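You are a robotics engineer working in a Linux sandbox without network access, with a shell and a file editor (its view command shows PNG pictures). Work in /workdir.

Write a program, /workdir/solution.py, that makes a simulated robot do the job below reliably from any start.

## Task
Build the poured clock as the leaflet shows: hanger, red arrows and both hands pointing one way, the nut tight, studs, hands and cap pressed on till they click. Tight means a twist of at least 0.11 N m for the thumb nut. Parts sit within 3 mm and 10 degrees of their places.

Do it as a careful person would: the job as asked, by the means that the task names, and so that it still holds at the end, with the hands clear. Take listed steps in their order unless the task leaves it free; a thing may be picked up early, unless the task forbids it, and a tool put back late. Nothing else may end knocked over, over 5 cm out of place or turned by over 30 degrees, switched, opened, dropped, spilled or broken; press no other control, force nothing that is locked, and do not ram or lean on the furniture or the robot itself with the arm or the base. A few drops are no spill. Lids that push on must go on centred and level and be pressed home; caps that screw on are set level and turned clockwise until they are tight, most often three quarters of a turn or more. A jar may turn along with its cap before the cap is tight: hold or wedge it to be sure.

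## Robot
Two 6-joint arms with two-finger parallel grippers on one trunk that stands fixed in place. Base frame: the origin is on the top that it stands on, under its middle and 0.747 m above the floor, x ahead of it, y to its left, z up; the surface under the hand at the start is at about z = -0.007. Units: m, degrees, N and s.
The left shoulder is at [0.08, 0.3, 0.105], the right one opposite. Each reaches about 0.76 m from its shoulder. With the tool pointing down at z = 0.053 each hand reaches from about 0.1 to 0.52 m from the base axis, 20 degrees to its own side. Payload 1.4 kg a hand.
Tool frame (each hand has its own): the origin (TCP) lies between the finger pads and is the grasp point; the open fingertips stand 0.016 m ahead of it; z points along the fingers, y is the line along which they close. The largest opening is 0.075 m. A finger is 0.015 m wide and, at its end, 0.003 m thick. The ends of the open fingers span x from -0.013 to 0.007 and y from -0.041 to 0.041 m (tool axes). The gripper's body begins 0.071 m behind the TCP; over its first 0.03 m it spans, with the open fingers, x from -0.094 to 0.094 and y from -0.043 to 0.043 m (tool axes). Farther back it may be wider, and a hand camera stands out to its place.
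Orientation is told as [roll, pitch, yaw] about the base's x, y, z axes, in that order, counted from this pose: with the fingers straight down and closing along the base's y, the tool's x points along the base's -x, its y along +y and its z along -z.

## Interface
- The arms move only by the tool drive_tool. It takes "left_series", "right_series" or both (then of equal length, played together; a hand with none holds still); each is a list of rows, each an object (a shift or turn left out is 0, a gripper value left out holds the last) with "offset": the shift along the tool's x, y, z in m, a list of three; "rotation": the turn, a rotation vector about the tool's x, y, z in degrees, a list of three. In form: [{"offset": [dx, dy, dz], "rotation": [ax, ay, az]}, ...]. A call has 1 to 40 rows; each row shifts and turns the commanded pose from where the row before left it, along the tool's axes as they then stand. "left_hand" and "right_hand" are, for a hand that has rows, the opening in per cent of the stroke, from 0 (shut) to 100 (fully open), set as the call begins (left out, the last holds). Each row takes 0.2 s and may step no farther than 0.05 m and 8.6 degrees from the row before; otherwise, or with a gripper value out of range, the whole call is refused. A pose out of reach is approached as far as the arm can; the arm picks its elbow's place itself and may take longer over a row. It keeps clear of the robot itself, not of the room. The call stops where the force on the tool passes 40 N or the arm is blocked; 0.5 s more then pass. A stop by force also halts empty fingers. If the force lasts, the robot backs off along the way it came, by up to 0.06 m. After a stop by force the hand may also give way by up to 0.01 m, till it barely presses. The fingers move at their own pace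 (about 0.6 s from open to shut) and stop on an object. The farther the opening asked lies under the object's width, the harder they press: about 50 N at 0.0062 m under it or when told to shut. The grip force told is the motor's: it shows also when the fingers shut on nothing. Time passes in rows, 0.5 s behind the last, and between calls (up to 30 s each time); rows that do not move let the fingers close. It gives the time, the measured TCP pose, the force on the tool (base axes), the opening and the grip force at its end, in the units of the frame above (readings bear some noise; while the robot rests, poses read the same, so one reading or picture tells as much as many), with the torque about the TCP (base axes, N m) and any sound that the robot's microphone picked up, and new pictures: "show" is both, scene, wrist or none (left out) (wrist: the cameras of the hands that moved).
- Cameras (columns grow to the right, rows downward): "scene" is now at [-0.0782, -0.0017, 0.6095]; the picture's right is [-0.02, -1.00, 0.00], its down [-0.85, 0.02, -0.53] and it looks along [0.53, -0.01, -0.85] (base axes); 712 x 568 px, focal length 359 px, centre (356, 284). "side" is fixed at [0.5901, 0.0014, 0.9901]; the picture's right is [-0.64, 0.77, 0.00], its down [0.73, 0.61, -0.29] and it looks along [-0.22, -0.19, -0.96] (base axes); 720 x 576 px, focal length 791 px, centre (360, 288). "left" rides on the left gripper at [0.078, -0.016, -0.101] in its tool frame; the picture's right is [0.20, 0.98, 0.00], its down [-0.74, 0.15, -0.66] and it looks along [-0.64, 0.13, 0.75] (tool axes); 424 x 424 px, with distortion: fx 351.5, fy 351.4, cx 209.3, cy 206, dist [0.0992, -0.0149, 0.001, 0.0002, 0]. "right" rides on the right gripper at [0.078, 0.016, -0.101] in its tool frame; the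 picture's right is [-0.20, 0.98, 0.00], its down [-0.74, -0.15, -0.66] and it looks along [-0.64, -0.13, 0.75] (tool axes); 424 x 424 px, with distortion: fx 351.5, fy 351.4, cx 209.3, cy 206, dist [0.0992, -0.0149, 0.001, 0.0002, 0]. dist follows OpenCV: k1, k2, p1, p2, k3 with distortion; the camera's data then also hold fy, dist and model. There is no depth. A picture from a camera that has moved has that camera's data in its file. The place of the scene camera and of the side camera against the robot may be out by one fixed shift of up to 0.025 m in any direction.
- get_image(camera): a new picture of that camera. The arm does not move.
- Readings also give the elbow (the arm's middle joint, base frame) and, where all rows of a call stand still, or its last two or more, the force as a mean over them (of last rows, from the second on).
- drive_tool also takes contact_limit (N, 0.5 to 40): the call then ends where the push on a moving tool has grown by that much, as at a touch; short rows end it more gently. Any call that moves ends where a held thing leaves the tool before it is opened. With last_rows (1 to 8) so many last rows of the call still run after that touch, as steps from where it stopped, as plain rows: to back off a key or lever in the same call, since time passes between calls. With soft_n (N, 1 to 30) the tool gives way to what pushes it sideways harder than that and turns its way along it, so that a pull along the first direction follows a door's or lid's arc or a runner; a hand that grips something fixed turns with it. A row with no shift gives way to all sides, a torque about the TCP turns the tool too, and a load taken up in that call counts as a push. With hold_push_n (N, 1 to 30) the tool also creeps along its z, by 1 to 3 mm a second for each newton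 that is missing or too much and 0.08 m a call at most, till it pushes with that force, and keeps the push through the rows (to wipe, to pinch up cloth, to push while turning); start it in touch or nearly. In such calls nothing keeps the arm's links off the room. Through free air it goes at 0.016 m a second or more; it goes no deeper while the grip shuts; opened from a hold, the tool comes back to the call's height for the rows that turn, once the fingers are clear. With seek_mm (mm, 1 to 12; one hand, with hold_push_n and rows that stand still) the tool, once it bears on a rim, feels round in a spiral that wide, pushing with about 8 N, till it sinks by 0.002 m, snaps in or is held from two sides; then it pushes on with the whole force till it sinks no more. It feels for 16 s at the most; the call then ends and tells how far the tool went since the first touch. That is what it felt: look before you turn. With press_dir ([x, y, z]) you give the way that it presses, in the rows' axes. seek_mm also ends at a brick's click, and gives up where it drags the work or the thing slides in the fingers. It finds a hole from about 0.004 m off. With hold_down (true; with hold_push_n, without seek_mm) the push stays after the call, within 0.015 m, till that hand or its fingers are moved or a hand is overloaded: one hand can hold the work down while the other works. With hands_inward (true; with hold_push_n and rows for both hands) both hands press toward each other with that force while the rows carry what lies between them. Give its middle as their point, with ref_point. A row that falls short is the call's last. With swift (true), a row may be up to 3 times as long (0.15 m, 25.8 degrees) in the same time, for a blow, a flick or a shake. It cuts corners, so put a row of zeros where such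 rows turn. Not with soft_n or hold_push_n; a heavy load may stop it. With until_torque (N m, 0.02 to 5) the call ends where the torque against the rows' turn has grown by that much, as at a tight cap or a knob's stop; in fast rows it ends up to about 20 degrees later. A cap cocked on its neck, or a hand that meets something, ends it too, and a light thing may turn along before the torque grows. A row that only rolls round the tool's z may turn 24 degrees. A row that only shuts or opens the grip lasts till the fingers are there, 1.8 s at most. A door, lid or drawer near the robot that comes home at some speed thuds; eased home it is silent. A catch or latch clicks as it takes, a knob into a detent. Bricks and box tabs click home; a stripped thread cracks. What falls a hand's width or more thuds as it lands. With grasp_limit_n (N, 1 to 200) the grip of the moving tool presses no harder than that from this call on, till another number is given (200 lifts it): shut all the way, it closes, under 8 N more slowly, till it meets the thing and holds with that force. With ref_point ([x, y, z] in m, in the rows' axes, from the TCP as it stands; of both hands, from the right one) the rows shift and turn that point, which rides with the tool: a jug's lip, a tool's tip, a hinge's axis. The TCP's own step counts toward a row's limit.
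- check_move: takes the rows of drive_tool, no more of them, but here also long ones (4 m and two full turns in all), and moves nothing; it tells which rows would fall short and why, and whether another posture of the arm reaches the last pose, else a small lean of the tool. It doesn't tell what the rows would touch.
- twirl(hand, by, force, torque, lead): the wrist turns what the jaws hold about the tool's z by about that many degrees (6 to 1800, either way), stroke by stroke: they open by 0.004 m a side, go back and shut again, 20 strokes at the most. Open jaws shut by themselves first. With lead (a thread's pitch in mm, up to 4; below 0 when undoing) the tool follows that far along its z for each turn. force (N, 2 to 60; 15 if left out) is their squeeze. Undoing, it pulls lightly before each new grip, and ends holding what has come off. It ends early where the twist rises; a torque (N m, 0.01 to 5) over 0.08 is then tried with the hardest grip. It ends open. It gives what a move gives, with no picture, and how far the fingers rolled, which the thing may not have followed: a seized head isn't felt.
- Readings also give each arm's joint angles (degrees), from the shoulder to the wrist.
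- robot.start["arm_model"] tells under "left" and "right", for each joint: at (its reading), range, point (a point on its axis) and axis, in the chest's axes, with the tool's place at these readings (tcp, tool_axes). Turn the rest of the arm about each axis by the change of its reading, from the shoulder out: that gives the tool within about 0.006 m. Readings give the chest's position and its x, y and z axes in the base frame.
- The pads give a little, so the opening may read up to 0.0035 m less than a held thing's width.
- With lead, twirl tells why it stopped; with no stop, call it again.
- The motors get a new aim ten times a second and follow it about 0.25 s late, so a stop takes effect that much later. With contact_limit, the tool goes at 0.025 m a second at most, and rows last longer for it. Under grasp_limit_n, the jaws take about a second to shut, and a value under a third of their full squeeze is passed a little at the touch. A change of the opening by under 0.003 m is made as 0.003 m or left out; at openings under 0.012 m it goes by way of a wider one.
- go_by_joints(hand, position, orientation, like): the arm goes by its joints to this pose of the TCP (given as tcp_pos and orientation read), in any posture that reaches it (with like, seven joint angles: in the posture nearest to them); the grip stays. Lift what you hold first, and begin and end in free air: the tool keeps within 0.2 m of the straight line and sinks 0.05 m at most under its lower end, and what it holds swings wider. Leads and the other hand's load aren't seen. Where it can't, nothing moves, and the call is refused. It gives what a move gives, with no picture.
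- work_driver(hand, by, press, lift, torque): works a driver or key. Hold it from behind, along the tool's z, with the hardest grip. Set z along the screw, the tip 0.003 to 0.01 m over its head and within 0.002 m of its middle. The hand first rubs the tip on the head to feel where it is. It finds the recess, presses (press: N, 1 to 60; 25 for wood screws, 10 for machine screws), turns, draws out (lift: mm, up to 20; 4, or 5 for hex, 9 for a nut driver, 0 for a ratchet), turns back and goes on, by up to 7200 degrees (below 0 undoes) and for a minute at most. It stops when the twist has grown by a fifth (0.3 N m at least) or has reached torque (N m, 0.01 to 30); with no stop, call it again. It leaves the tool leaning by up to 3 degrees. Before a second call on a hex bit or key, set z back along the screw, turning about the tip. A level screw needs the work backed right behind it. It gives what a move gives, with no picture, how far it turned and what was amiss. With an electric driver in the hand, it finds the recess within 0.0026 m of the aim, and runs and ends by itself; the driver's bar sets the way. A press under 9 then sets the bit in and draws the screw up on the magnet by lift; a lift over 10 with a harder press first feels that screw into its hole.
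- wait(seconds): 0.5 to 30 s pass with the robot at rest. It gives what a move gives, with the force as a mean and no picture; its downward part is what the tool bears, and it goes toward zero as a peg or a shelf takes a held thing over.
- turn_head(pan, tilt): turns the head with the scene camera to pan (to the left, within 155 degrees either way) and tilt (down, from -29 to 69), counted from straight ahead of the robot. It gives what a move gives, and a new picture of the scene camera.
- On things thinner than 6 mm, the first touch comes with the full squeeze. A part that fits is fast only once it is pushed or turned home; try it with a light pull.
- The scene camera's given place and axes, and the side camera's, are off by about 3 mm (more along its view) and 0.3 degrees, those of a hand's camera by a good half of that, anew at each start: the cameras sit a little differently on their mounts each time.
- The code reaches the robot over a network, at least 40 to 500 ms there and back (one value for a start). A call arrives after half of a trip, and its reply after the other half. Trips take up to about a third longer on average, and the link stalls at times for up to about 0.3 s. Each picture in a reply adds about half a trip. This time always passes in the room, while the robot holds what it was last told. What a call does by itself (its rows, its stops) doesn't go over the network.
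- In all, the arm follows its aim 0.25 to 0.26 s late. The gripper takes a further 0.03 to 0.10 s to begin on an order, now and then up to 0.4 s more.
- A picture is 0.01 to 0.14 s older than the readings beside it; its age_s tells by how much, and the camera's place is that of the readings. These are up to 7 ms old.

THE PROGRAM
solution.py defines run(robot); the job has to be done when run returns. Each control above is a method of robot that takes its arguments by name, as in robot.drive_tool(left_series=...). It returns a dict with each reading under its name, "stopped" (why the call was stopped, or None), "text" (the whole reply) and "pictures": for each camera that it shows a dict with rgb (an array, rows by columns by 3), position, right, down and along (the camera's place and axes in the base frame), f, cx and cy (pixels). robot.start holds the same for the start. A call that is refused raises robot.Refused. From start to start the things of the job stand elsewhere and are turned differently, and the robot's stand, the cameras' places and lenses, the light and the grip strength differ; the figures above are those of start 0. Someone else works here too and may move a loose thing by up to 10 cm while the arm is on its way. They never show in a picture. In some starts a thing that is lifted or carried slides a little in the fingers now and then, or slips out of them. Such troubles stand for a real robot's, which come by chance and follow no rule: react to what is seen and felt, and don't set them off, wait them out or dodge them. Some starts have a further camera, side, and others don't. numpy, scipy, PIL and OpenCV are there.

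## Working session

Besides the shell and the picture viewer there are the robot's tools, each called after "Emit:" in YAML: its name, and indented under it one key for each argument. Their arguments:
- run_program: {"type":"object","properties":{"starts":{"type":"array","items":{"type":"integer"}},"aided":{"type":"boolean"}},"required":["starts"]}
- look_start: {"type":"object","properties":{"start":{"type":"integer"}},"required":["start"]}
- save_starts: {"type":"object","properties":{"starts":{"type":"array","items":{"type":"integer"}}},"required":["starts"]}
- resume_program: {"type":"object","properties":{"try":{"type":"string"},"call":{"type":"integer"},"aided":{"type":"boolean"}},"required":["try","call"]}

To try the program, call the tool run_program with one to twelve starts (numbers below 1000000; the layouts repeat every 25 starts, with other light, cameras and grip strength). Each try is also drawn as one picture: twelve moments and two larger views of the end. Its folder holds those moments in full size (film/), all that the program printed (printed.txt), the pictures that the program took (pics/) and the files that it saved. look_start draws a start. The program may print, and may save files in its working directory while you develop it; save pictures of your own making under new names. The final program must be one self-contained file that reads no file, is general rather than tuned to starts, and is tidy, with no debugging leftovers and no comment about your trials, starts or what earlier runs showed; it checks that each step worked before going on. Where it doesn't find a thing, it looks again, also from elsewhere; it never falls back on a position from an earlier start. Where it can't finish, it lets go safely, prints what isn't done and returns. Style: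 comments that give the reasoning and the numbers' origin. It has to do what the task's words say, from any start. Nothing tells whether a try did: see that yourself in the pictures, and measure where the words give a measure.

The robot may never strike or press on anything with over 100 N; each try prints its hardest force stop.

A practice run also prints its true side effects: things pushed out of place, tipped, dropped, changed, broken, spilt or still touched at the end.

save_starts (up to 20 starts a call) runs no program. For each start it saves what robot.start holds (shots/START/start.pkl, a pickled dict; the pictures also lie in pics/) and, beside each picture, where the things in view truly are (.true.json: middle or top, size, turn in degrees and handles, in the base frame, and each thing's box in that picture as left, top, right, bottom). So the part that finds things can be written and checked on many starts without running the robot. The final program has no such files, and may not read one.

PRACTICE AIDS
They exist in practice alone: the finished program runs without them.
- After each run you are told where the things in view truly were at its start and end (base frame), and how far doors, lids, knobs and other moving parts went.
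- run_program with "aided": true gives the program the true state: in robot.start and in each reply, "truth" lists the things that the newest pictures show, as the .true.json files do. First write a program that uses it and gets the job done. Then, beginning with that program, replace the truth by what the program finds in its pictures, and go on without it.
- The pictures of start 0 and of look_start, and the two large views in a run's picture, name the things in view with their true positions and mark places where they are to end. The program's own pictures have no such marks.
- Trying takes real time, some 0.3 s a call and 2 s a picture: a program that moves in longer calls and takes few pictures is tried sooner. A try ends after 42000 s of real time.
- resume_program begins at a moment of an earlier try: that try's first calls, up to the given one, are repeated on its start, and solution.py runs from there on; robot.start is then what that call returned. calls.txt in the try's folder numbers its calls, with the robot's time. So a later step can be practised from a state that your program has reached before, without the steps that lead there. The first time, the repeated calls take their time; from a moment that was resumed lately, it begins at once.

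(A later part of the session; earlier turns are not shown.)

```bash
cd /workdir/src; cat h_search.py
```

```text
# ------------------------------------------------------------------ finding the kit

BIG = ("holder", "board", "dial", "movement")       # the head camera can make these out
PANS = (0, 40, -40)                                 # together these views take in the table


class Finder(Mover):
    def __init__(self, robot):
        super().__init__(robot)
        self.kit = {name: self.new(name) for name in SHAPES if name != "stud"}
        self.studs = [self.new("stud") for _ in range(4)]
        for name, (x, y, angle) in ON_BOARD.items():
            self.kit[name].put(self.kit["board"], shift(x, y, 18) @ turn(Z, angle),
                               doubt(0.6, 0.15, 0.3, 1))
        self.specks = []                # places where a small part may be: odds against, name, point
        self.tried = []                 # and the places that have been looked at
        self.failed = []                # arms and tool poses with which taking the part went wrong
        self.done = []                  # the parts that are in their places
        self.pulled = False             # the board has been pulled nearer
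        self.unsure = False             # something went wrong, so things may have moved

    def calibrate_camera(self, arm):
        """The fingers' outline tells how the camera sits on the gripper."""
        picture = self.picture(arm)
        fingers = Thing(self.belief, "fingers", finger_outline(arm.opening))
        fingers.put(arm, np.eye(4), doubt(0.05, 0.05))
        log_picture(self, picture)  #dev
        picture.clear[:] = 1
        return self.fit(picture, fingers)

    def head_picture(self, pan, tilt=52):
        self.head.loosen(doubt(0, 0, 0.05, 0.03))
        return self.picture(None, self.robot.turn_head(pan=pan, tilt=tilt)["pictures"]["scene"])

    def look(self, arm):
        """A hand's camera sees the dial that it holds edge on, so the head looks too."""
        seen = set()
        if arm.held is self.kit["dial"]:
            x, y, _ = arm.held.middle
            pan, tilt = np.arctan2([y, 570], [x + 80, np.hypot(x + 80, y)]) / DEG
            seen = self.observe(self.head_picture(5 * round(pan / 5), min(5 * round(tilt / 5), 65)), BIG[:3])
        return seen | super().look(arm)

    def survey(self):
        """Finds everything. Both hands look at the big things, which calibrates the arms."""
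        for arm in self.arms:
            self.calibrate_camera(arm)
            arm.drive(self.route(arm, PARKED, STROKE)[0], 24)
            self.calibrate_camera(arm)
        pictures = [self.head_picture(pan) for pan in PANS]
        self.note_top(pictures)
        big, sure = [self.kit[name] for name in BIG], set()
        for picture, thing in itertools.product(pictures, big + [self.kit["leaflet"]]):
            if not thing.parent:
                self.find(picture, thing)
        self.note_top(pictures)         # the leaflet tells where the walls are
        for arm, (thing, roll) in itertools.product(self.arms, zip(big, (0, 50, -50, 0))):
            if thing.parent and (norm(thing.pose[:2, 3] - arm.axis) < 620 or thing is big[0]):
                seen = self.view(thing.pose[:3, 3], 270, roll=roll, arms=[arm])
                sure |= {other for other in big if other in seen and self.read_arrow(self.last, other)}
        for thing in big:
            if thing not in sure:
                self.locate(thing)
        self.note_top(pictures)         # the head camera's shift is known by now
        self.note_puck()
        for picture, knob in itertools.product(pictures, (self.studs[0], self.kit["cap"])):
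            self.note_specks(picture, knob)
        log("specks", [(round(a, 1), b, c.round()) for a, b, c in self.specks])  #dev
        for knob in self.studs + [self.kit["cap"]]:
            with contextlib.suppress(Trouble):      # it is looked for again when it is needed
                self.locate(knob)
        log_truth(*big)  #dev

    def note_puck(self):
        """The dial lies on a puck, which it hides."""
        self.kit["puck"].put(self.kit["dial"], shift(z=-35), doubt(2))
        self.kit["puck"].hand_over(self.table)

    def confirm(self, thing, arm=None):
        """Whether a close view, first from where that arm is, shows the thing in its place.
        The last two are from its sides, since the shaft can hide an arrow or a blade."""
        if arm and thing in self.look(arm) and self.read_arrow(self.last, thing):
            return True
        for slant, across in ((35, (0, 0, 0)), (55, (0, 0, 0)), *zip((20, 40), thing.pose[:3, :2].T)):
            seen = self.view(thing.middle, 270 if thing.name in BIG else 175, slant, across=across)
            if thing in seen and self.read_arrow(self.last, thing):
                return True
        return False

    def lookouts(self, near):
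        """Pictures from ever farther afield: round a point, by the head, all over the table."""
        views = [(near, distance, 30) for distance in (230, 400) if near is not None] + [None]
        views += [(thing.middle * (1 + 60 / norm(thing.middle)), 250, 20)       # hidden from the head
                  for thing in self.placed() if thing.name in BIG and thing.root is thing]
        for reach, angles in ((150, (-90, -45, 0, 45, 90)), (480, (-45, 0, 45, 90))):
            views += [([*arm.axis + reach * turn(Z, arm.side * angle * DEG)[:2, X], 0], 400, 30, 0, [arm])
                      for arm in self.arms for angle in angles]
        for view in views:
            if view is None:
                for arm in self.arms:
                    self.park(arm)
                yield from map(self.head_picture, PANS)
            elif self.on_top(view[0]):
                self.view(*view)
                if self.last:
                    yield self.last

    def locate(self, thing):
        """Makes sure of where a thing is: someone may have moved it, or it may have fallen."""
        if thing.root is not thing:
            self.locate(thing.root)
        may_topple = thing.name in KNOBS and thing.root is not self.kit["holder"]
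        self.sought = thing
        in_place, self.sought = thing.parent and not may_topple and self.confirm(thing), None
        if in_place:
            return
        near, thing.parent = thing.middle if thing.parent else None, None
        if near is not None:
            self.specks, self.tried = [(0, thing.name, near)] * may_topple, []
        if self.try_specks(thing):
            return
        for picture in self.lookouts(near):
            if thing.name not in BIG:
                self.note_specks(picture, thing)
                if self.try_specks(thing):
                    return
            elif self.find(picture, thing) and self.confirm(thing):
                if thing.name == "dial":
                    self.note_puck()
                log_truth(thing)  #dev
                return
            thing.parent = None
        raise Trouble(f"the {thing.name} is nowhere to be seen")

    def find_specks(self, picture, thing):
        """Patches of a small part's colour and size that nothing known accounts for: the odds
        against each, and its place."""
        relief, view, placed = self.relief(), inv(picture.camera.pose), self.placed()
        known = np.concatenate([apply(pose, other.shape.spots[
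            (other.shape.spots[:, 3] == thing.shape.spots[0, 3]) & (other.shape.spots[:, 4] > 0), :3])
            for other, pose in placed.items()])
        known = picture.project(apply(view, known))
        robot = self.robot_shape()
        for hull in self.arm_hulls(self.arms[0])[:3] + self.arm_hulls(self.arms[1])[:3]:
            robot.solid(hull)
        blockers = [(robot, np.eye(4))] + [(other.shape, pose) for other, pose in placed.items()
                                           if other.name == "leaflet"]
        for pixel, area in zip(*picture.patches(thing)):
            ray = picture.on_level(np.tile(pixel, (23, 1)), self.table.pose[Z, 3] + np.c_[52:6:-2])
            # It may lie on anything that the ray passes closely over, or on the table behind.
            ground = relief.height(ray, 0)
            likely = np.diff(ray[:, Z] - 9.1 < ground, prepend=0) > 0
            likely[-1] = ground[-1] < self.table.pose[Z, 3] + 1
            for point in ray[likely]:
                scale = picture.focal[0] / apply(view, point[None])[0, Z]
                size = area / scale ** 2 / ConvexHull(thing.shape.corners[:, :2]).volume / 1.27
                if (0.08 < size < 3.5 and self.on_top(point)
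                        and (norm(known - pixel, axis=1) > 6 * scale + 3).all()
                        and not hidden(point[None], picture.camera.pose[:3, 3], blockers)
                        and (size > 0.35 or self.support(point, thing)[0] is not self.kit["dial"])):   # its pattern
                    yield abs(np.log(size)) + min((point - ray[-1])[Z] / 16, 1), point

    def note_specks(self, picture, thing):
        for odds, point in self.find_specks(picture, thing):
            odds += 1.5 * sum(norm(point - place) < 14 for place in self.tried)
            if odds < 3.3:
                self.specks.append((odds, thing.name, point))

    def speck_near(self, thing, point, within):
        """The place of a patch like the thing in the newest picture, if one is near the point."""
        specks = [(odds + norm(place - point) / 10, *place)
                  for odds, place in (self.find_specks(self.last, thing) if self.last else [])
                  if norm(place - point) < within and odds < 2]
        return specks and min(specks)[1:]

    def try_specks(self, thing):
        """Looks at the likeliest places. A drop of paint can pass for a knob from one side,
        and a knob on its side for an upright one, so a look from elsewhere decides."""
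        for _ in range(10):
            specks = [speck for speck in self.specks if speck[1] == thing.name]
            if not specks:
                break
            point = min(specks, key=lambda speck: speck[0])[2]
            self.specks = [speck for speck in self.specks
                           if speck[1] != thing.name or norm(speck[2] - point) > 14]
            self.tried.append(point)
            self.view(point, 170, 25)
            if place := self.speck_near(thing, point, 25):
                favours = self.identify(thing, np.array(place))
            elif self.last:             # someone may have moved it in the meantime
                self.note_specks(self.last, thing)
            if thing.parent:
                point, thing.parent = thing.middle, None
                for slant, roll in ((65, 60), (45, -60)):       # the first may show it in shadow
                    self.view(point, 140, slant, roll)
                    if self.last:
                        self.identify(thing, point, favours)
                    if thing.parent:
                        log_truth(thing)  #dev
                        return True
                    if not self.speck_near(thing, point, 8):
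                        break
        return False

    def tell_ends(self, knob):
        """Only from its side can one see which way round a knob lies."""
        point, axis, parent = knob.middle, knob.pose[:3, Z], knob.parent
        local, knob.parent = knob.within(parent), None
        self.view(point, 150, 25, across=axis)
        if self.last:
            self.identify(knob, point)
        if not knob.parent:
            knob.put(parent, local, doubt(1.5, 0.15, 0.3, 10, local))
        log_truth(knob)  #dev

    def identify(self, thing, point, favours=0.0):
        """Places the thing if the newest picture shows it in line with the point, lying in any
        way. Gives how much worse than the best each of the ways fits."""
        pixel = self.last.project(apply(inv(self.last.camera.pose), point[None]))
        (parent, z), choices = self.support(point, thing), []
        for lying in resting_poses(thing):
            middle = apply(lying, thing.shape.middle[None])[0]
            place = upright(inv(parent.pose) @ shift(*self.last.on_level(pixel, z + middle[Z])[0, :2], z))
            any_way = thing.name in ROUND and abs(lying[Z, Z]) > 0.5
            sigmas = doubt(np.ptp(thing.shape.corners[:, Y]) / 7, 0.15, 0.3, 0 if any_way else 15, lying)
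            choices += [(parent, place @ turn(Z, angle * DEG) @ shift(*-middle[:2]) @ lying, sigmas)
                        for angle in range(0, 360, 360 if any_way else 30)]
        for hole in HOLES if thing.name == "stud" and parent is self.kit["dial"] else []:
            if norm((parent.pose @ hole)[:2, 3] - point[:2]) < 9:       # or cocked, with its pin in a hole
                choices += [(parent, hole @ way @ shift(-2.4, 0, 4.3) @ turn(Y, 32 * DEG), doubt(1, 1, 7))
                            for way in turn(Z, np.arange(0, 360, 45) * DEG)]
        favours = np.resize(favours, len(choices))
        if thing.name in KNOBS:         # seen end on, a lying one looks like one that stands, as most do
            favours += [np.interp(local[Z, Z], (-1, -0.9, 0.9, 1), (0.08, 0, 0, 0.12)) for _, local, _ in choices]
        merits = self.try_poses(self.last, thing, choices, favours)
        if merits.max() < (1.6 if thing.name in KNOBS else 1.05):
            thing.parent = None
        return np.maximum(merits - merits.max(), -0.3)

    def support(self, point, without):
        """What a small thing at this place lies on, and the height of that."""
        best = self.table, self.table.pose[Z, 3]
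        for thing, pose in self.placed().items():
            if thing.name in BIG + ("puck",) and thing is not without and thing.rests_on(self.table):
                for planes, corners in thing.shape.solids:
                    top = corners[:, Z].max()
                    inside = planes @ [*apply(inv(pose), point[None])[0, :2], top - 1, 1]
                    wide = np.ptp(corners[:, :2], axis=0).min() > 20
                    if wide and inside.max() < 0 and pose[Z, 3] + top > best[1]:
                        best = thing, pose[Z, 3] + top
        return best
```

```bash
cd /workdir/src; cat j_handling.py
```

```text
# ------------------------------------------------------------------ taking and setting down

GRASP_TOLERANCE = (1.5, 1.5, 1.2)       # about the scatter with which the soft joints come to rest
PUSHES = (2, 8, 14, 20, 25, 29, 32)     # N; push fits take 5 to about 25
MOST_WRIST_TORQUE = 4500                # N mm; it winds the soft wrist up by 26 degrees
# The heights over their seats at which the small parts can catch.
LEDGES = {name: [top - SEATS[name][0] for _, top in SHAFT] for name in ON_BOARD} | {"stud": [4.4]}
TIGHT = 0.16                            # N m; the task asks for 0.11


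class Handler(Planner):
    def above(self, arm, tool, height):
        """The tool raised. At the end of the arm's reach it also comes nearer, close to the
        robot it goes ahead, and failing that it rises less."""
        inward = (arm.axis - tool[:2, 3]) / norm(arm.axis - tool[:2, 3])
        drifts = [*np.outer([0, 0.15, 0.3, 0.6], inward), (0.4, 0), (0.9, 0), -0.9 * inward]
        for share, drift in itertools.product((1, 0.7, 0.4), drifts):
            pose = shift(*np.multiply([*drift, share], height)) @ tool
            joints = arm.joints_at(pose)
            if (joint_room(joints) > DEG and self.walls.crowding(arm, pose[None], 0) < BLOCKED
                    and arm.allows(joints[None])):
                return pose
        return raised(tool, 10)

    def rise(self, arm, straight, more=22):
        clear = self.above(arm, arm.pose, straight + 4)
        arm.follow([*between(arm.pose, clear, 6), *between(clear, self.above(arm, clear, more), 9)],
                   False)

    def expect(self, arm, *things):
        """Looks, and makes sure of these things or of something that lies on them."""
        seen = self.look(arm)
        for thing in things:
            # On wood, a knob's outline may be too faint to fit.
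            if not (any(other is thing or other.rests_on(thing) for other in seen)
                    or thing.name in KNOBS and thing.parent in seen and self.last.cover(thing) > 30):
                raise Trouble(f"the {thing.name} is not seen where it should be")

    def close_in(self, arm, goal, tolerance):
        """Moves and looks until the tool is within the tolerance of goal(). The joints stick
        and slip, so each try is a new draw; the tolerance widens a little with each."""
        for attempt in range(7):
            arm.move(goal())
            self.look(arm)
            miss = goal()[:3, 3] - arm.pose[:3, 3]
            log("   miss", miss)  #dev
            if (abs(miss) < np.multiply(tolerance, 1 + 0.12 * attempt)).all():
                return
            if arm.leant:
                break
        if norm(miss) > 4:
            raise Trouble(f"the {arm.name} hand does not get to where it is sent")

    @staticmethod
    def holds(arm, part):
        """The pads give, so the opening reads up to 3.5 mm under the width."""
        return -4.2 < arm.opening - HOLDS[part.name][0] < 2.5

    def shut(self, arm, part, force=200):
        arm.set_opening(0, grasp_limit_n=15 if part.name == "rubber washer" else force)
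        if arm.opening > HOLDS[part.name][0]:
            arm.set_opening(0)
        if not self.holds(arm, part):
            raise Trouble(f"the fingers did not close on the {part.name}")

    def reach_round(self, part, arm, grip):
        top, gap = self.station_of(part).top, gap_for(part.name)
        self.travel(arm, self.above(arm, part.pose @ grip, max(30, top + 12)), gap + 8)
        self.expect(arm, part.parent if top > 7 else part)      # on the shaft, it stays put
        arm.move(raised(part.pose @ grip, 10), opening=gap)
        self.look(arm)
        self.close_in(arm, lambda: part.pose @ grip, GRASP_TOLERANCE)

    def grasp(self, part, arm, grip):
        self.reach_round(part, arm, grip)
        if rolled := abs((part.pose @ grip)[Z, Y]) > ASKEW:
            # Any higher, and the upper finger would miss; by a knob the lower one rides on the table.
            if part.name in KNOBS:
                arm.push(part.middle, [(0, 0, -1.2)] * 3)
            else:
                arm.follow([raised(part.pose @ grip, -3.5)], False)
        self.shut(arm, part, 15 if rolled or abs(grip[Z, Y]) > ASKEW else 200)
        if part.root is not part:
            part.root.loosen(doubt(0.3, 0, 0, 0.2))
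        # The closing pads push the part to their middle and turn its faces along theirs,
        # unless it jams askew, which keeps them farther apart.
        local = part.within(arm)
        across, middle = local[Y, :3], np.array([*grip[:2, 3] * (part.name == "hanger"),
                                                 max(0, HOLDS[part.name][1])])
        face = np.round(across) if part.name in ("movement", "hanger") else across * [1, 1, 0]
        if arm.opening > HOLDS[part.name][0] - 0.4:
            face = across
        part.hand_over(arm, shift(*middle - across * (local @ [*middle, 1])[Y])
                       @ twist([0, 0, 0, *np.cross(face / norm(face), across)]) @ shift(*-middle))
        part.loosen(doubt(0.4, 0.25, 1, 1))
        arm.held = part

    def take(self, part, arm, grip):
        top = self.station_of(part).top
        self.grasp(part, arm, grip)
        self.rise(arm, top)
        self.look(arm)
        log("   in hand", untwist(grip @ part.within(arm)) * [1, 1, 1, 57, 57, 57])  #dev

    def pull_board(self, arm, grip, way):
        """Slides the board along the table, slowly, as the clock hands lie loose on it."""
        board = self.kit["board"]
        self.reach_round(board, arm, grip)
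        self.shut(arm, board, 7)
        self.pulled, start = True, arm.pose
        arm.move(shift(*way) @ start, 2.5, free=False, opening=0, grasp_limit_n=25)
        board.hand_over(self.table, shift(*(inv(board.pose) @ (arm.pose - start))[:2, 3]))
        board.loosen(doubt(3, 0, 0, 3))
        arm.follow([arm.pose], False)           # else the arm would spring on as it lets go
        arm.set_opening(gap_for(board.name))
        self.rise(arm, 15)
        self.locate(board)

    @staticmethod
    def rocking(dial):
        """The dial's rim is taken with the hand pitched, and the closing fingers rock it up
        over the puck's far edge, 113 mm away. Gives the shift with which the hand follows."""
        normal = dial[:3, Z]
        sine = norm(normal[:2])
        return 113 * np.r_[normal[:2] / sine * (1 - normal[Z]), sine] - RIM_DROP * normal

    def take_dial(self, dial, arm, grip):
        self.travel(arm, dial.pose @ grip @ shift(z=-RIM_WAY), gap_for("dial"))
        self.expect(arm, dial)
        self.close_in(arm, lambda: dial.pose @ grip @ shift(z=10 - RIM_WAY), 2)
        self.close_in(arm, lambda: dial.pose @ grip, 1.8)
        normal = grip[:3, Y] * np.sign(grip[Z, Y])
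        ahead = turn(Z, np.arctan2(normal[Y], normal[X]))
        dial.put(arm, inv(grip) @ ahead @ rim_tip(np.arccos(normal[Z])) @ inv(ahead), doubt(3, 0.7, 1, 2.5))
        arm.held = dial
        half = shift(*self.rocking(dial.pose) / 2)
        start = arm.pose
        arm.move(half @ start, 10, opening=14)
        arm.move(half @ half @ start, 10, opening=0, grasp_limit_n=200)     # before it can slide off
        self.shut(arm, dial)
        self.kit["puck"].loosen(doubt(2))
        self.rise(arm, 0)
        self.look(arm)

    def lower(self, arm, station, place):
        """Feeds the held part down to place(). The holes have tenths of a millimetre to spare,
        less than the arm can aim; so a part that catches is eased in, or lifted and set again."""
        part, bias = arm.held, np.zeros(3)

        def tool(height):
            return shift(*bias) @ raised(place(), height) @ inv(part.within(arm))

        def offset():
            self.look(arm)
            log("   off", (part.pose - place())[:3, 3])  #dev
            return (part.pose - place())[:3, 3]

        self.close_in(arm, lambda: tool(station.top + 5), (1.2, 1.2, 2.5))
        off, caught = (part.pose - place())[:3, 3], False
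        for _ in range(16):
            target = max(station.aim, off[Z] - (6 if caught else 9))
            heights = np.arange(target, max(off[Z], target + 1) + 4 * caught, 2.5)[::-1]
            if caught:
                heights = [off[Z] + 5] * 2 + [*heights]
            arm.follow([tool(height) for height in heights], False)
            off = offset()
            bias = np.clip(bias - 0.3 * off * [1, 1, 0], -2.5, 2.5)
            caught, ledge = off[Z] > target + 3, off[Z]
            # If it looks centred, the error lies along the line of sight.
            sight = (part.pose - arm.camera.pose)[:3, 3]
            ways = [sight, -sight] if norm(off[:2]) < 0.8 else [-off, off] if norm(off[:2]) < 2 else [-off]
            for way in ways:
                if caught and off[Z] > station.end and not arm.clicked:
                    self.ease_in(arm, np.arctan2(way[Y], way[X]))
                    log("   off ~")  #dev
                    off = offset()
                    caught = off[Z] > ledge - 1.5
            sunk = part.name == "stud" and ledge > max(target + 5, off[Z] + 2.3)    # past its one edge
            if off[Z] <= station.end and target < station.aim + 2 or sunk or arm.clicked:
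                if norm(off[:2]) > (4 if part.name in KNOBS + ("movement",) else 8):
                    raise Trouble(f"the {part.name} went down beside its place")
                return
            # A picture tells little of a small part's distance; the edge that it rests on does.
            miss = min(np.subtract(LEDGES.get(part.name, [99]), off[Z]), key=abs)
            if caught and station.is_seat and abs(miss) < 2.8:
                part.hand_over(arm, inv(part.pose) @ shift(*miss * sight[Z] * sight / (sight @ sight)) @ part.pose)
                log("   off ledge", round(miss, 1))  #dev
        raise Trouble(f"the {part.name} does not go into its place")

    def set_down(self, arm, local):
        """Lowers the held part until the table holds the arm back; a picture of the bare top
        does not tell its height."""
        part = arm.held

        def tool(height):
            return raised(self.table.pose @ local, height) @ inv(part.within(arm))

        self.close_in(arm, lambda: tool(8), 3)
        for height in range(1, -16, -3):
            arm.follow([tool(height)], False)
            if arm.pose[Z, 3] > tool(height)[Z, 3] + 4:
                pose, slopes = part.seen_from(self.table)
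                log("   touch", round(pose[Z, 3] - local[Z, 3], 1))  #dev
                self.belief.update(pose[Z:3, :3] @ slopes[:3], (local - pose)[Z:3, 3])
                return arm.follow([raised(arm.pose, -1.5)], False)
        raise Trouble(f"the {part.name} does not meet the table")

    def lay_aside(self, arm):
        """Lays the held part on a clear spot, just as it hangs from the fingers. These point
        down, or for the dial nearly ahead."""
        part, spot = arm.held, self.free_spots(arm.held)[2 + (arm.side < 0)]
        tool = DOWN
        if part.name == "dial":
            tool = leaning(0, 65 * DEG) @ turn(Z, np.pi / 2 * np.sign(part.within(arm)[Y, Z]))
        lowest = apply(tool, np.r_[arm.load, finger_points(arm.opening) + [0, 0, 2]])[:, Z].min()
        middle = apply(tool, arm.load).mean(0)
        tool = self.table.pose @ shift(*spot - middle[:2], -lowest) @ tool
        self.travel(arm, raised(tool, 30))
        self.set_down(arm, inv(self.table.pose) @ tool @ part.within(arm))
        arm.held = None
        part.hand_over(self.table)
        arm.set_opening(gap_for(part.name))
        self.rise(arm, 30)

    @staticmethod
    def ease_in(arm, heading):
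        """Slides a part over the edge it has caught on, tipped so that one side dips in and
        stops it at the right place, and levels it there. A peg dips its front, a ring its back."""
        part = arm.held
        if part.name == "movement":             # corner first
            corner = yaw_of(part.pose) + np.pi / 4
            heading = corner + np.pi / 2 * round((heading - corner) / (np.pi / 2))
        ahead, across = turn(Z, heading)[:3, :2].T
        tip = (4 if part.name in ("movement", "stud") else -4) * DEG
        force, tipped, twisted = np.array([[0, 0.7, 1.4, 1.8, 1.8, 1.4, 1.2, 1.2, 1.2, 1.2, 0.5, 0],
                                           [0.6, 1, 1, 1, 1, 0.5, 0, 0, 0, 0, 0, 0],
                                           [0, 0, 0, 0, 0, 2, 2, 0.7, -0.7, -2, 0, 0]])[..., None]
        arm.push(part.pose[:3, 3], force * ahead - [0, 0, 4], tipped * tip * across + twisted * [0, 0, DEG])

    def press(self, arm):
        """Pushes the held part down with a slight wobble, ever harder, until it clicks."""
        wobble = 1.2 * DEG * np.array([[1, 0, 0], [0, 1, 0], [-1, 0, 0], [0, -1, 0], [0, 0, 0]])
        point, start, force = arm.held.pose[:3, 3], arm.joints, 2
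        # The studs' holes lie outside the holder's posts, so the clock would tip. A push toward
        # the middle sets the movement against the far bracket, where friction then locks it.
        inward = 3.5 / 60 * (self.kit["dial"].pose[:3, 3] - point) * [1, 1, 0]
        lever = norm((link_poses(arm.side, start)[3][:3, 3] - point)[:2])
        with contextlib.suppress(Stopped):
            for harder in PUSHES:
                if not arm.clicked and harder * lever < MOST_WRIST_TORQUE:
                    forces = inward - np.outer(np.linspace(force, harder, 5), [0, 0, 1])
                    arm.push(point, forces, wobble, start)
                    force = harder
        log("   press", force, arm.clicked, round(lever))  #dev
        arm.drive(np.linspace(arm.aim, start, 5)[1:])
        if arm.clicked:
            self.done.append(arm.held)

    def put(self, arm, station, local):
        part = arm.held
        if not station:
            self.lay_aside(arm)
            raise Trouble(f"the {part.name} suits no place as it was held")
        if part.name == "dial" and not station.is_seat:
            local = shift(*self.rocking(local)) @ local

        def place():
            return station.parent.pose @ local

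        self.travel(arm, self.above(arm, raised(place(), station.top + 6) @ inv(part.within(arm)), 14))
        self.expect(arm, *[] if station.parent is self.table else [station.parent.root])
        arm.clicked = False
        if station.parent is self.table and part.name != "dial":
            self.set_down(arm, local)
        else:
            self.lower(arm, station, place)
        if station.is_seat and part.name in PRESSED:
            self.press(arm)
        self.let_go(arm, station)

    def let_go(self, arm, station):
        part, arm.held = arm.held, None
        part.hand_over(station.parent)
        if part.name != "dial":
            arm.set_opening(gap_for(part.name) + 2)
            self.rise(arm, station.top, 28)
        else:
            if station.is_seat:
                arm.set_opening(29)     # the lower finger just clears the holder's posts
            else:
                # The soft wrist gives way first, so the dial is level before it can slide off.
                arm.move(shift(*-self.rocking(part.pose)) @ arm.pose, 8, free=False)
                arm.set_opening(13)
                arm.set_opening(gap_for("dial"))
            self.back_out(arm)
            self.rise(arm, 0, 50)
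        self.settle(part, station, arm)

    @staticmethod
    def back_out(arm):
        """Draws the lower finger from under the dial; if it rose, it would lever the clock up."""
        arm.move(shift(*-RIM_WAY * arm.pose[:2, Z] / norm(arm.pose[:2, Z]), -1) @ arm.pose, 6, free=False)

    def settle(self, part, station, arm):
        """Finds where a part that was let go of has come to rest: in place, or caught over it."""
        spin = turn(Z, yaw_of(inv(station.local) @ part.local @ inv(station.lying)))
        yaw = 0 if part.name in ROUND and station.is_seat else 3
        caught = station.parent, part.local, doubt(1, 2, 3, yaw)
        part.put(station.parent, station.local @ spin @ station.lying,
                 doubt(0.35 if station.top else 2, 0.3, 0.3, yaw, station.lying))
        part.root.loosen(doubt(0.3, 0, 0, 0.2, part.root.local))
        if station.is_seat and part.name.endswith("washer"):
            self.look(arm)              # it was seen going down round the shaft, and can't leave it
        elif part.name in KNOBS and not station.is_seat:
            self.locate(part)
        elif not self.confirm(part, arm):
            if not (self.last and self.try_poses(self.last, part, [caught])[0] > 0):
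                raise Trouble(f"the {part.name} is not seen where it was set down")

    def strokes(self, point, opening, without):
        """The arm that can turn farthest about the vertical through a point, and its tool's
        poses about that point, counter-clockwise and 8 degrees apart."""
        best = 0, None, None
        for arm in self.arms:
            relief = self.relief(arm, without)
            for lean in (0, 10, -10, 20, 30, 40):
                tools = turn(Z, np.arange(0, 720, 8) * DEG) @ pinch(1.5, lean * DEG)
                cost = self.awkwardness(arm, relief, shift(*point) @ tools, opening, 8)
                ends = np.flatnonzero(np.isinf(cost))
                for first, last in zip(ends + 1, ends[1:]):
                    merit = (1 / (1 + 0.1 * cost[first:last])).sum()
                    if last - first > 3 and merit > best[0]:
                        best = merit, arm, tools[first:last]
        if not best[0]:
            raise Trouble("no hand can turn there")
        return best[1:]

    def align_dial(self, least):
        """Turns the loose dial on the shaft with the open fingertips, unless its arrow is
        between that angle and 6 degrees counter-clockwise of the movement's. Gives the angle."""
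        dial, movement = self.kit["dial"], self.kit["movement"]
        for attempt in range(4):
            angle = yaw_of(dial.within(movement))
            log("   spin", round(angle / DEG, 1)), log_truth(dial)  #dev
            if least < angle < 6 * DEG:
                break
            arm, tools = self.strokes(raised(dial.pose, 5)[:3, 3], 72, [dial])
            span = 8 * DEG * (len(tools) - 2)
            # The fingers slip a little, so each try goes farther.
            swing = np.clip(2 * DEG - angle - np.sign(angle) * (1 + 2 * attempt) * DEG, -span, span)
            first = turn(Z, -swing / 2) @ tools[len(tools) // 2]

            def tool(height=5):
                return shift(*raised(dial.pose, 5 + height)[:3, 3]) @ first

            self.travel(arm, self.above(arm, tool(0), 45), 72)
            self.expect(arm, dial)
            self.close_in(arm, tool, (1.5, 1.5, 2.5))
            arm.move(tool(-3), 3)
            top, force = raised(dial.pose, 5)[:3, 3], [0, 0, -7]
            arm.push(top, np.outer([0.5, 1, 1], force))         # now both fingers bear
            angles = np.r_[np.linspace(0, swing, 3 + int(abs(swing) / (6 * DEG))), [swing] * 3]
            shares = [1] * (len(angles) - 2) + [0.5, 0]
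            arm.push(top, np.outer(shares, force), np.outer(angles, [0, 0, 1]))
            dial.hand_over(dial.parent, turn(Z, 0.7 * swing))
            dial.loosen(doubt(yaw=5))
            self.rise(arm, 30)
            if not self.confirm(dial):
                raise Trouble("the dial's arrow is not seen")
        if abs(angle := yaw_of(dial.within(movement))) > 7 * DEG:
            raise Trouble("the dial does not follow the fingers")
        return angle

    def tighten(self):
        """Screws the nut down in strokes about the true vertical, until two strokes in a row
        end on its torque. It has 6 mm to go with a pitch of 1 mm."""
        nut, movement, dial = (self.kit[name] for name in ("thumb nut", "movement", "dial"))
        gap = gap_for(nut.name)
        arm, tools = self.strokes(raised(movement.pose, NUT_DOWN + 3.5)[:3, 3], gap, [nut])
        turned, stops, back, limit = 0, 0, None, -4.5 * DEG

        def grips(height):
            return shift(*raised(nut.pose, 3.5 + height)[:3, 3]) @ tools

        while turned < 12 * 360:
            if back is None:
                self.travel(arm, self.above(arm, grips(0)[-1], 35), gap)
            else:
                arm.follow([*between(arm.pose, grips(6)[back]), *grips(6)[back:]], False)
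            self.expect(arm, movement.root)
            drift, height = yaw_of(dial.within(movement)), nut.within(movement)[Z, 3] - NUT_DOWN
            log("   stroke", turned, stops, f"height {height:.1f} drift {drift / DEG:.1f}"), log_truth(nut, dial)  #dev
            if stops >= 2 and height < 1.5:
                return self.rise(arm, 30)
            if drift < limit and not stops and height > 0.5:    # the loose dial creeps along
                self.rise(arm, 30)
                limit = min(limit, self.align_dial(-2 * DEG) - DEG)
                turned, back = turned + 200, None
                continue
            self.close_in(arm, lambda: grips(0)[-1], (1.5, 1.5, 1.5))
            self.shut(arm, nut, 7)      # slowly: a jerk would turn the movement under the dial
            arm.drive([arm.aim], 0, grasp_limit_n=200)
            # A light push starts the thread; near the end short rows keep the stop gentle.
            way = grips(-4 if height > 4.5 else -2.5)[::-1]
            if height < 1.5:
                way = np.concatenate([between(*ends, turn_step=4.5 * DEG) for ends in zip(way, way[1:])])
            try:
                arm.follow(way, False, until_torque=TIGHT)
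                stops = 0
            except Stopped as stop:
                stops += "torque" in str(stop)
            arm.set_opening(gap)
            back = norm(tools[:, :3, :3] - arm.pose[:3, :3], axis=(1, 2)).argmin()
            angle = 8 * (len(tools) - 1 - back)
            turned += max(angle, 100)
            nut.hand_over(movement, shift(z=-np.clip(height, 0, angle / 360)))
            nut.loosen(doubt(0.05, 0.3))
            dial.loosen(doubt(0.1, 0, 0, 1))
            movement.loosen(doubt(0.3))
        raise Trouble("the thumb nut does not get tight")
```

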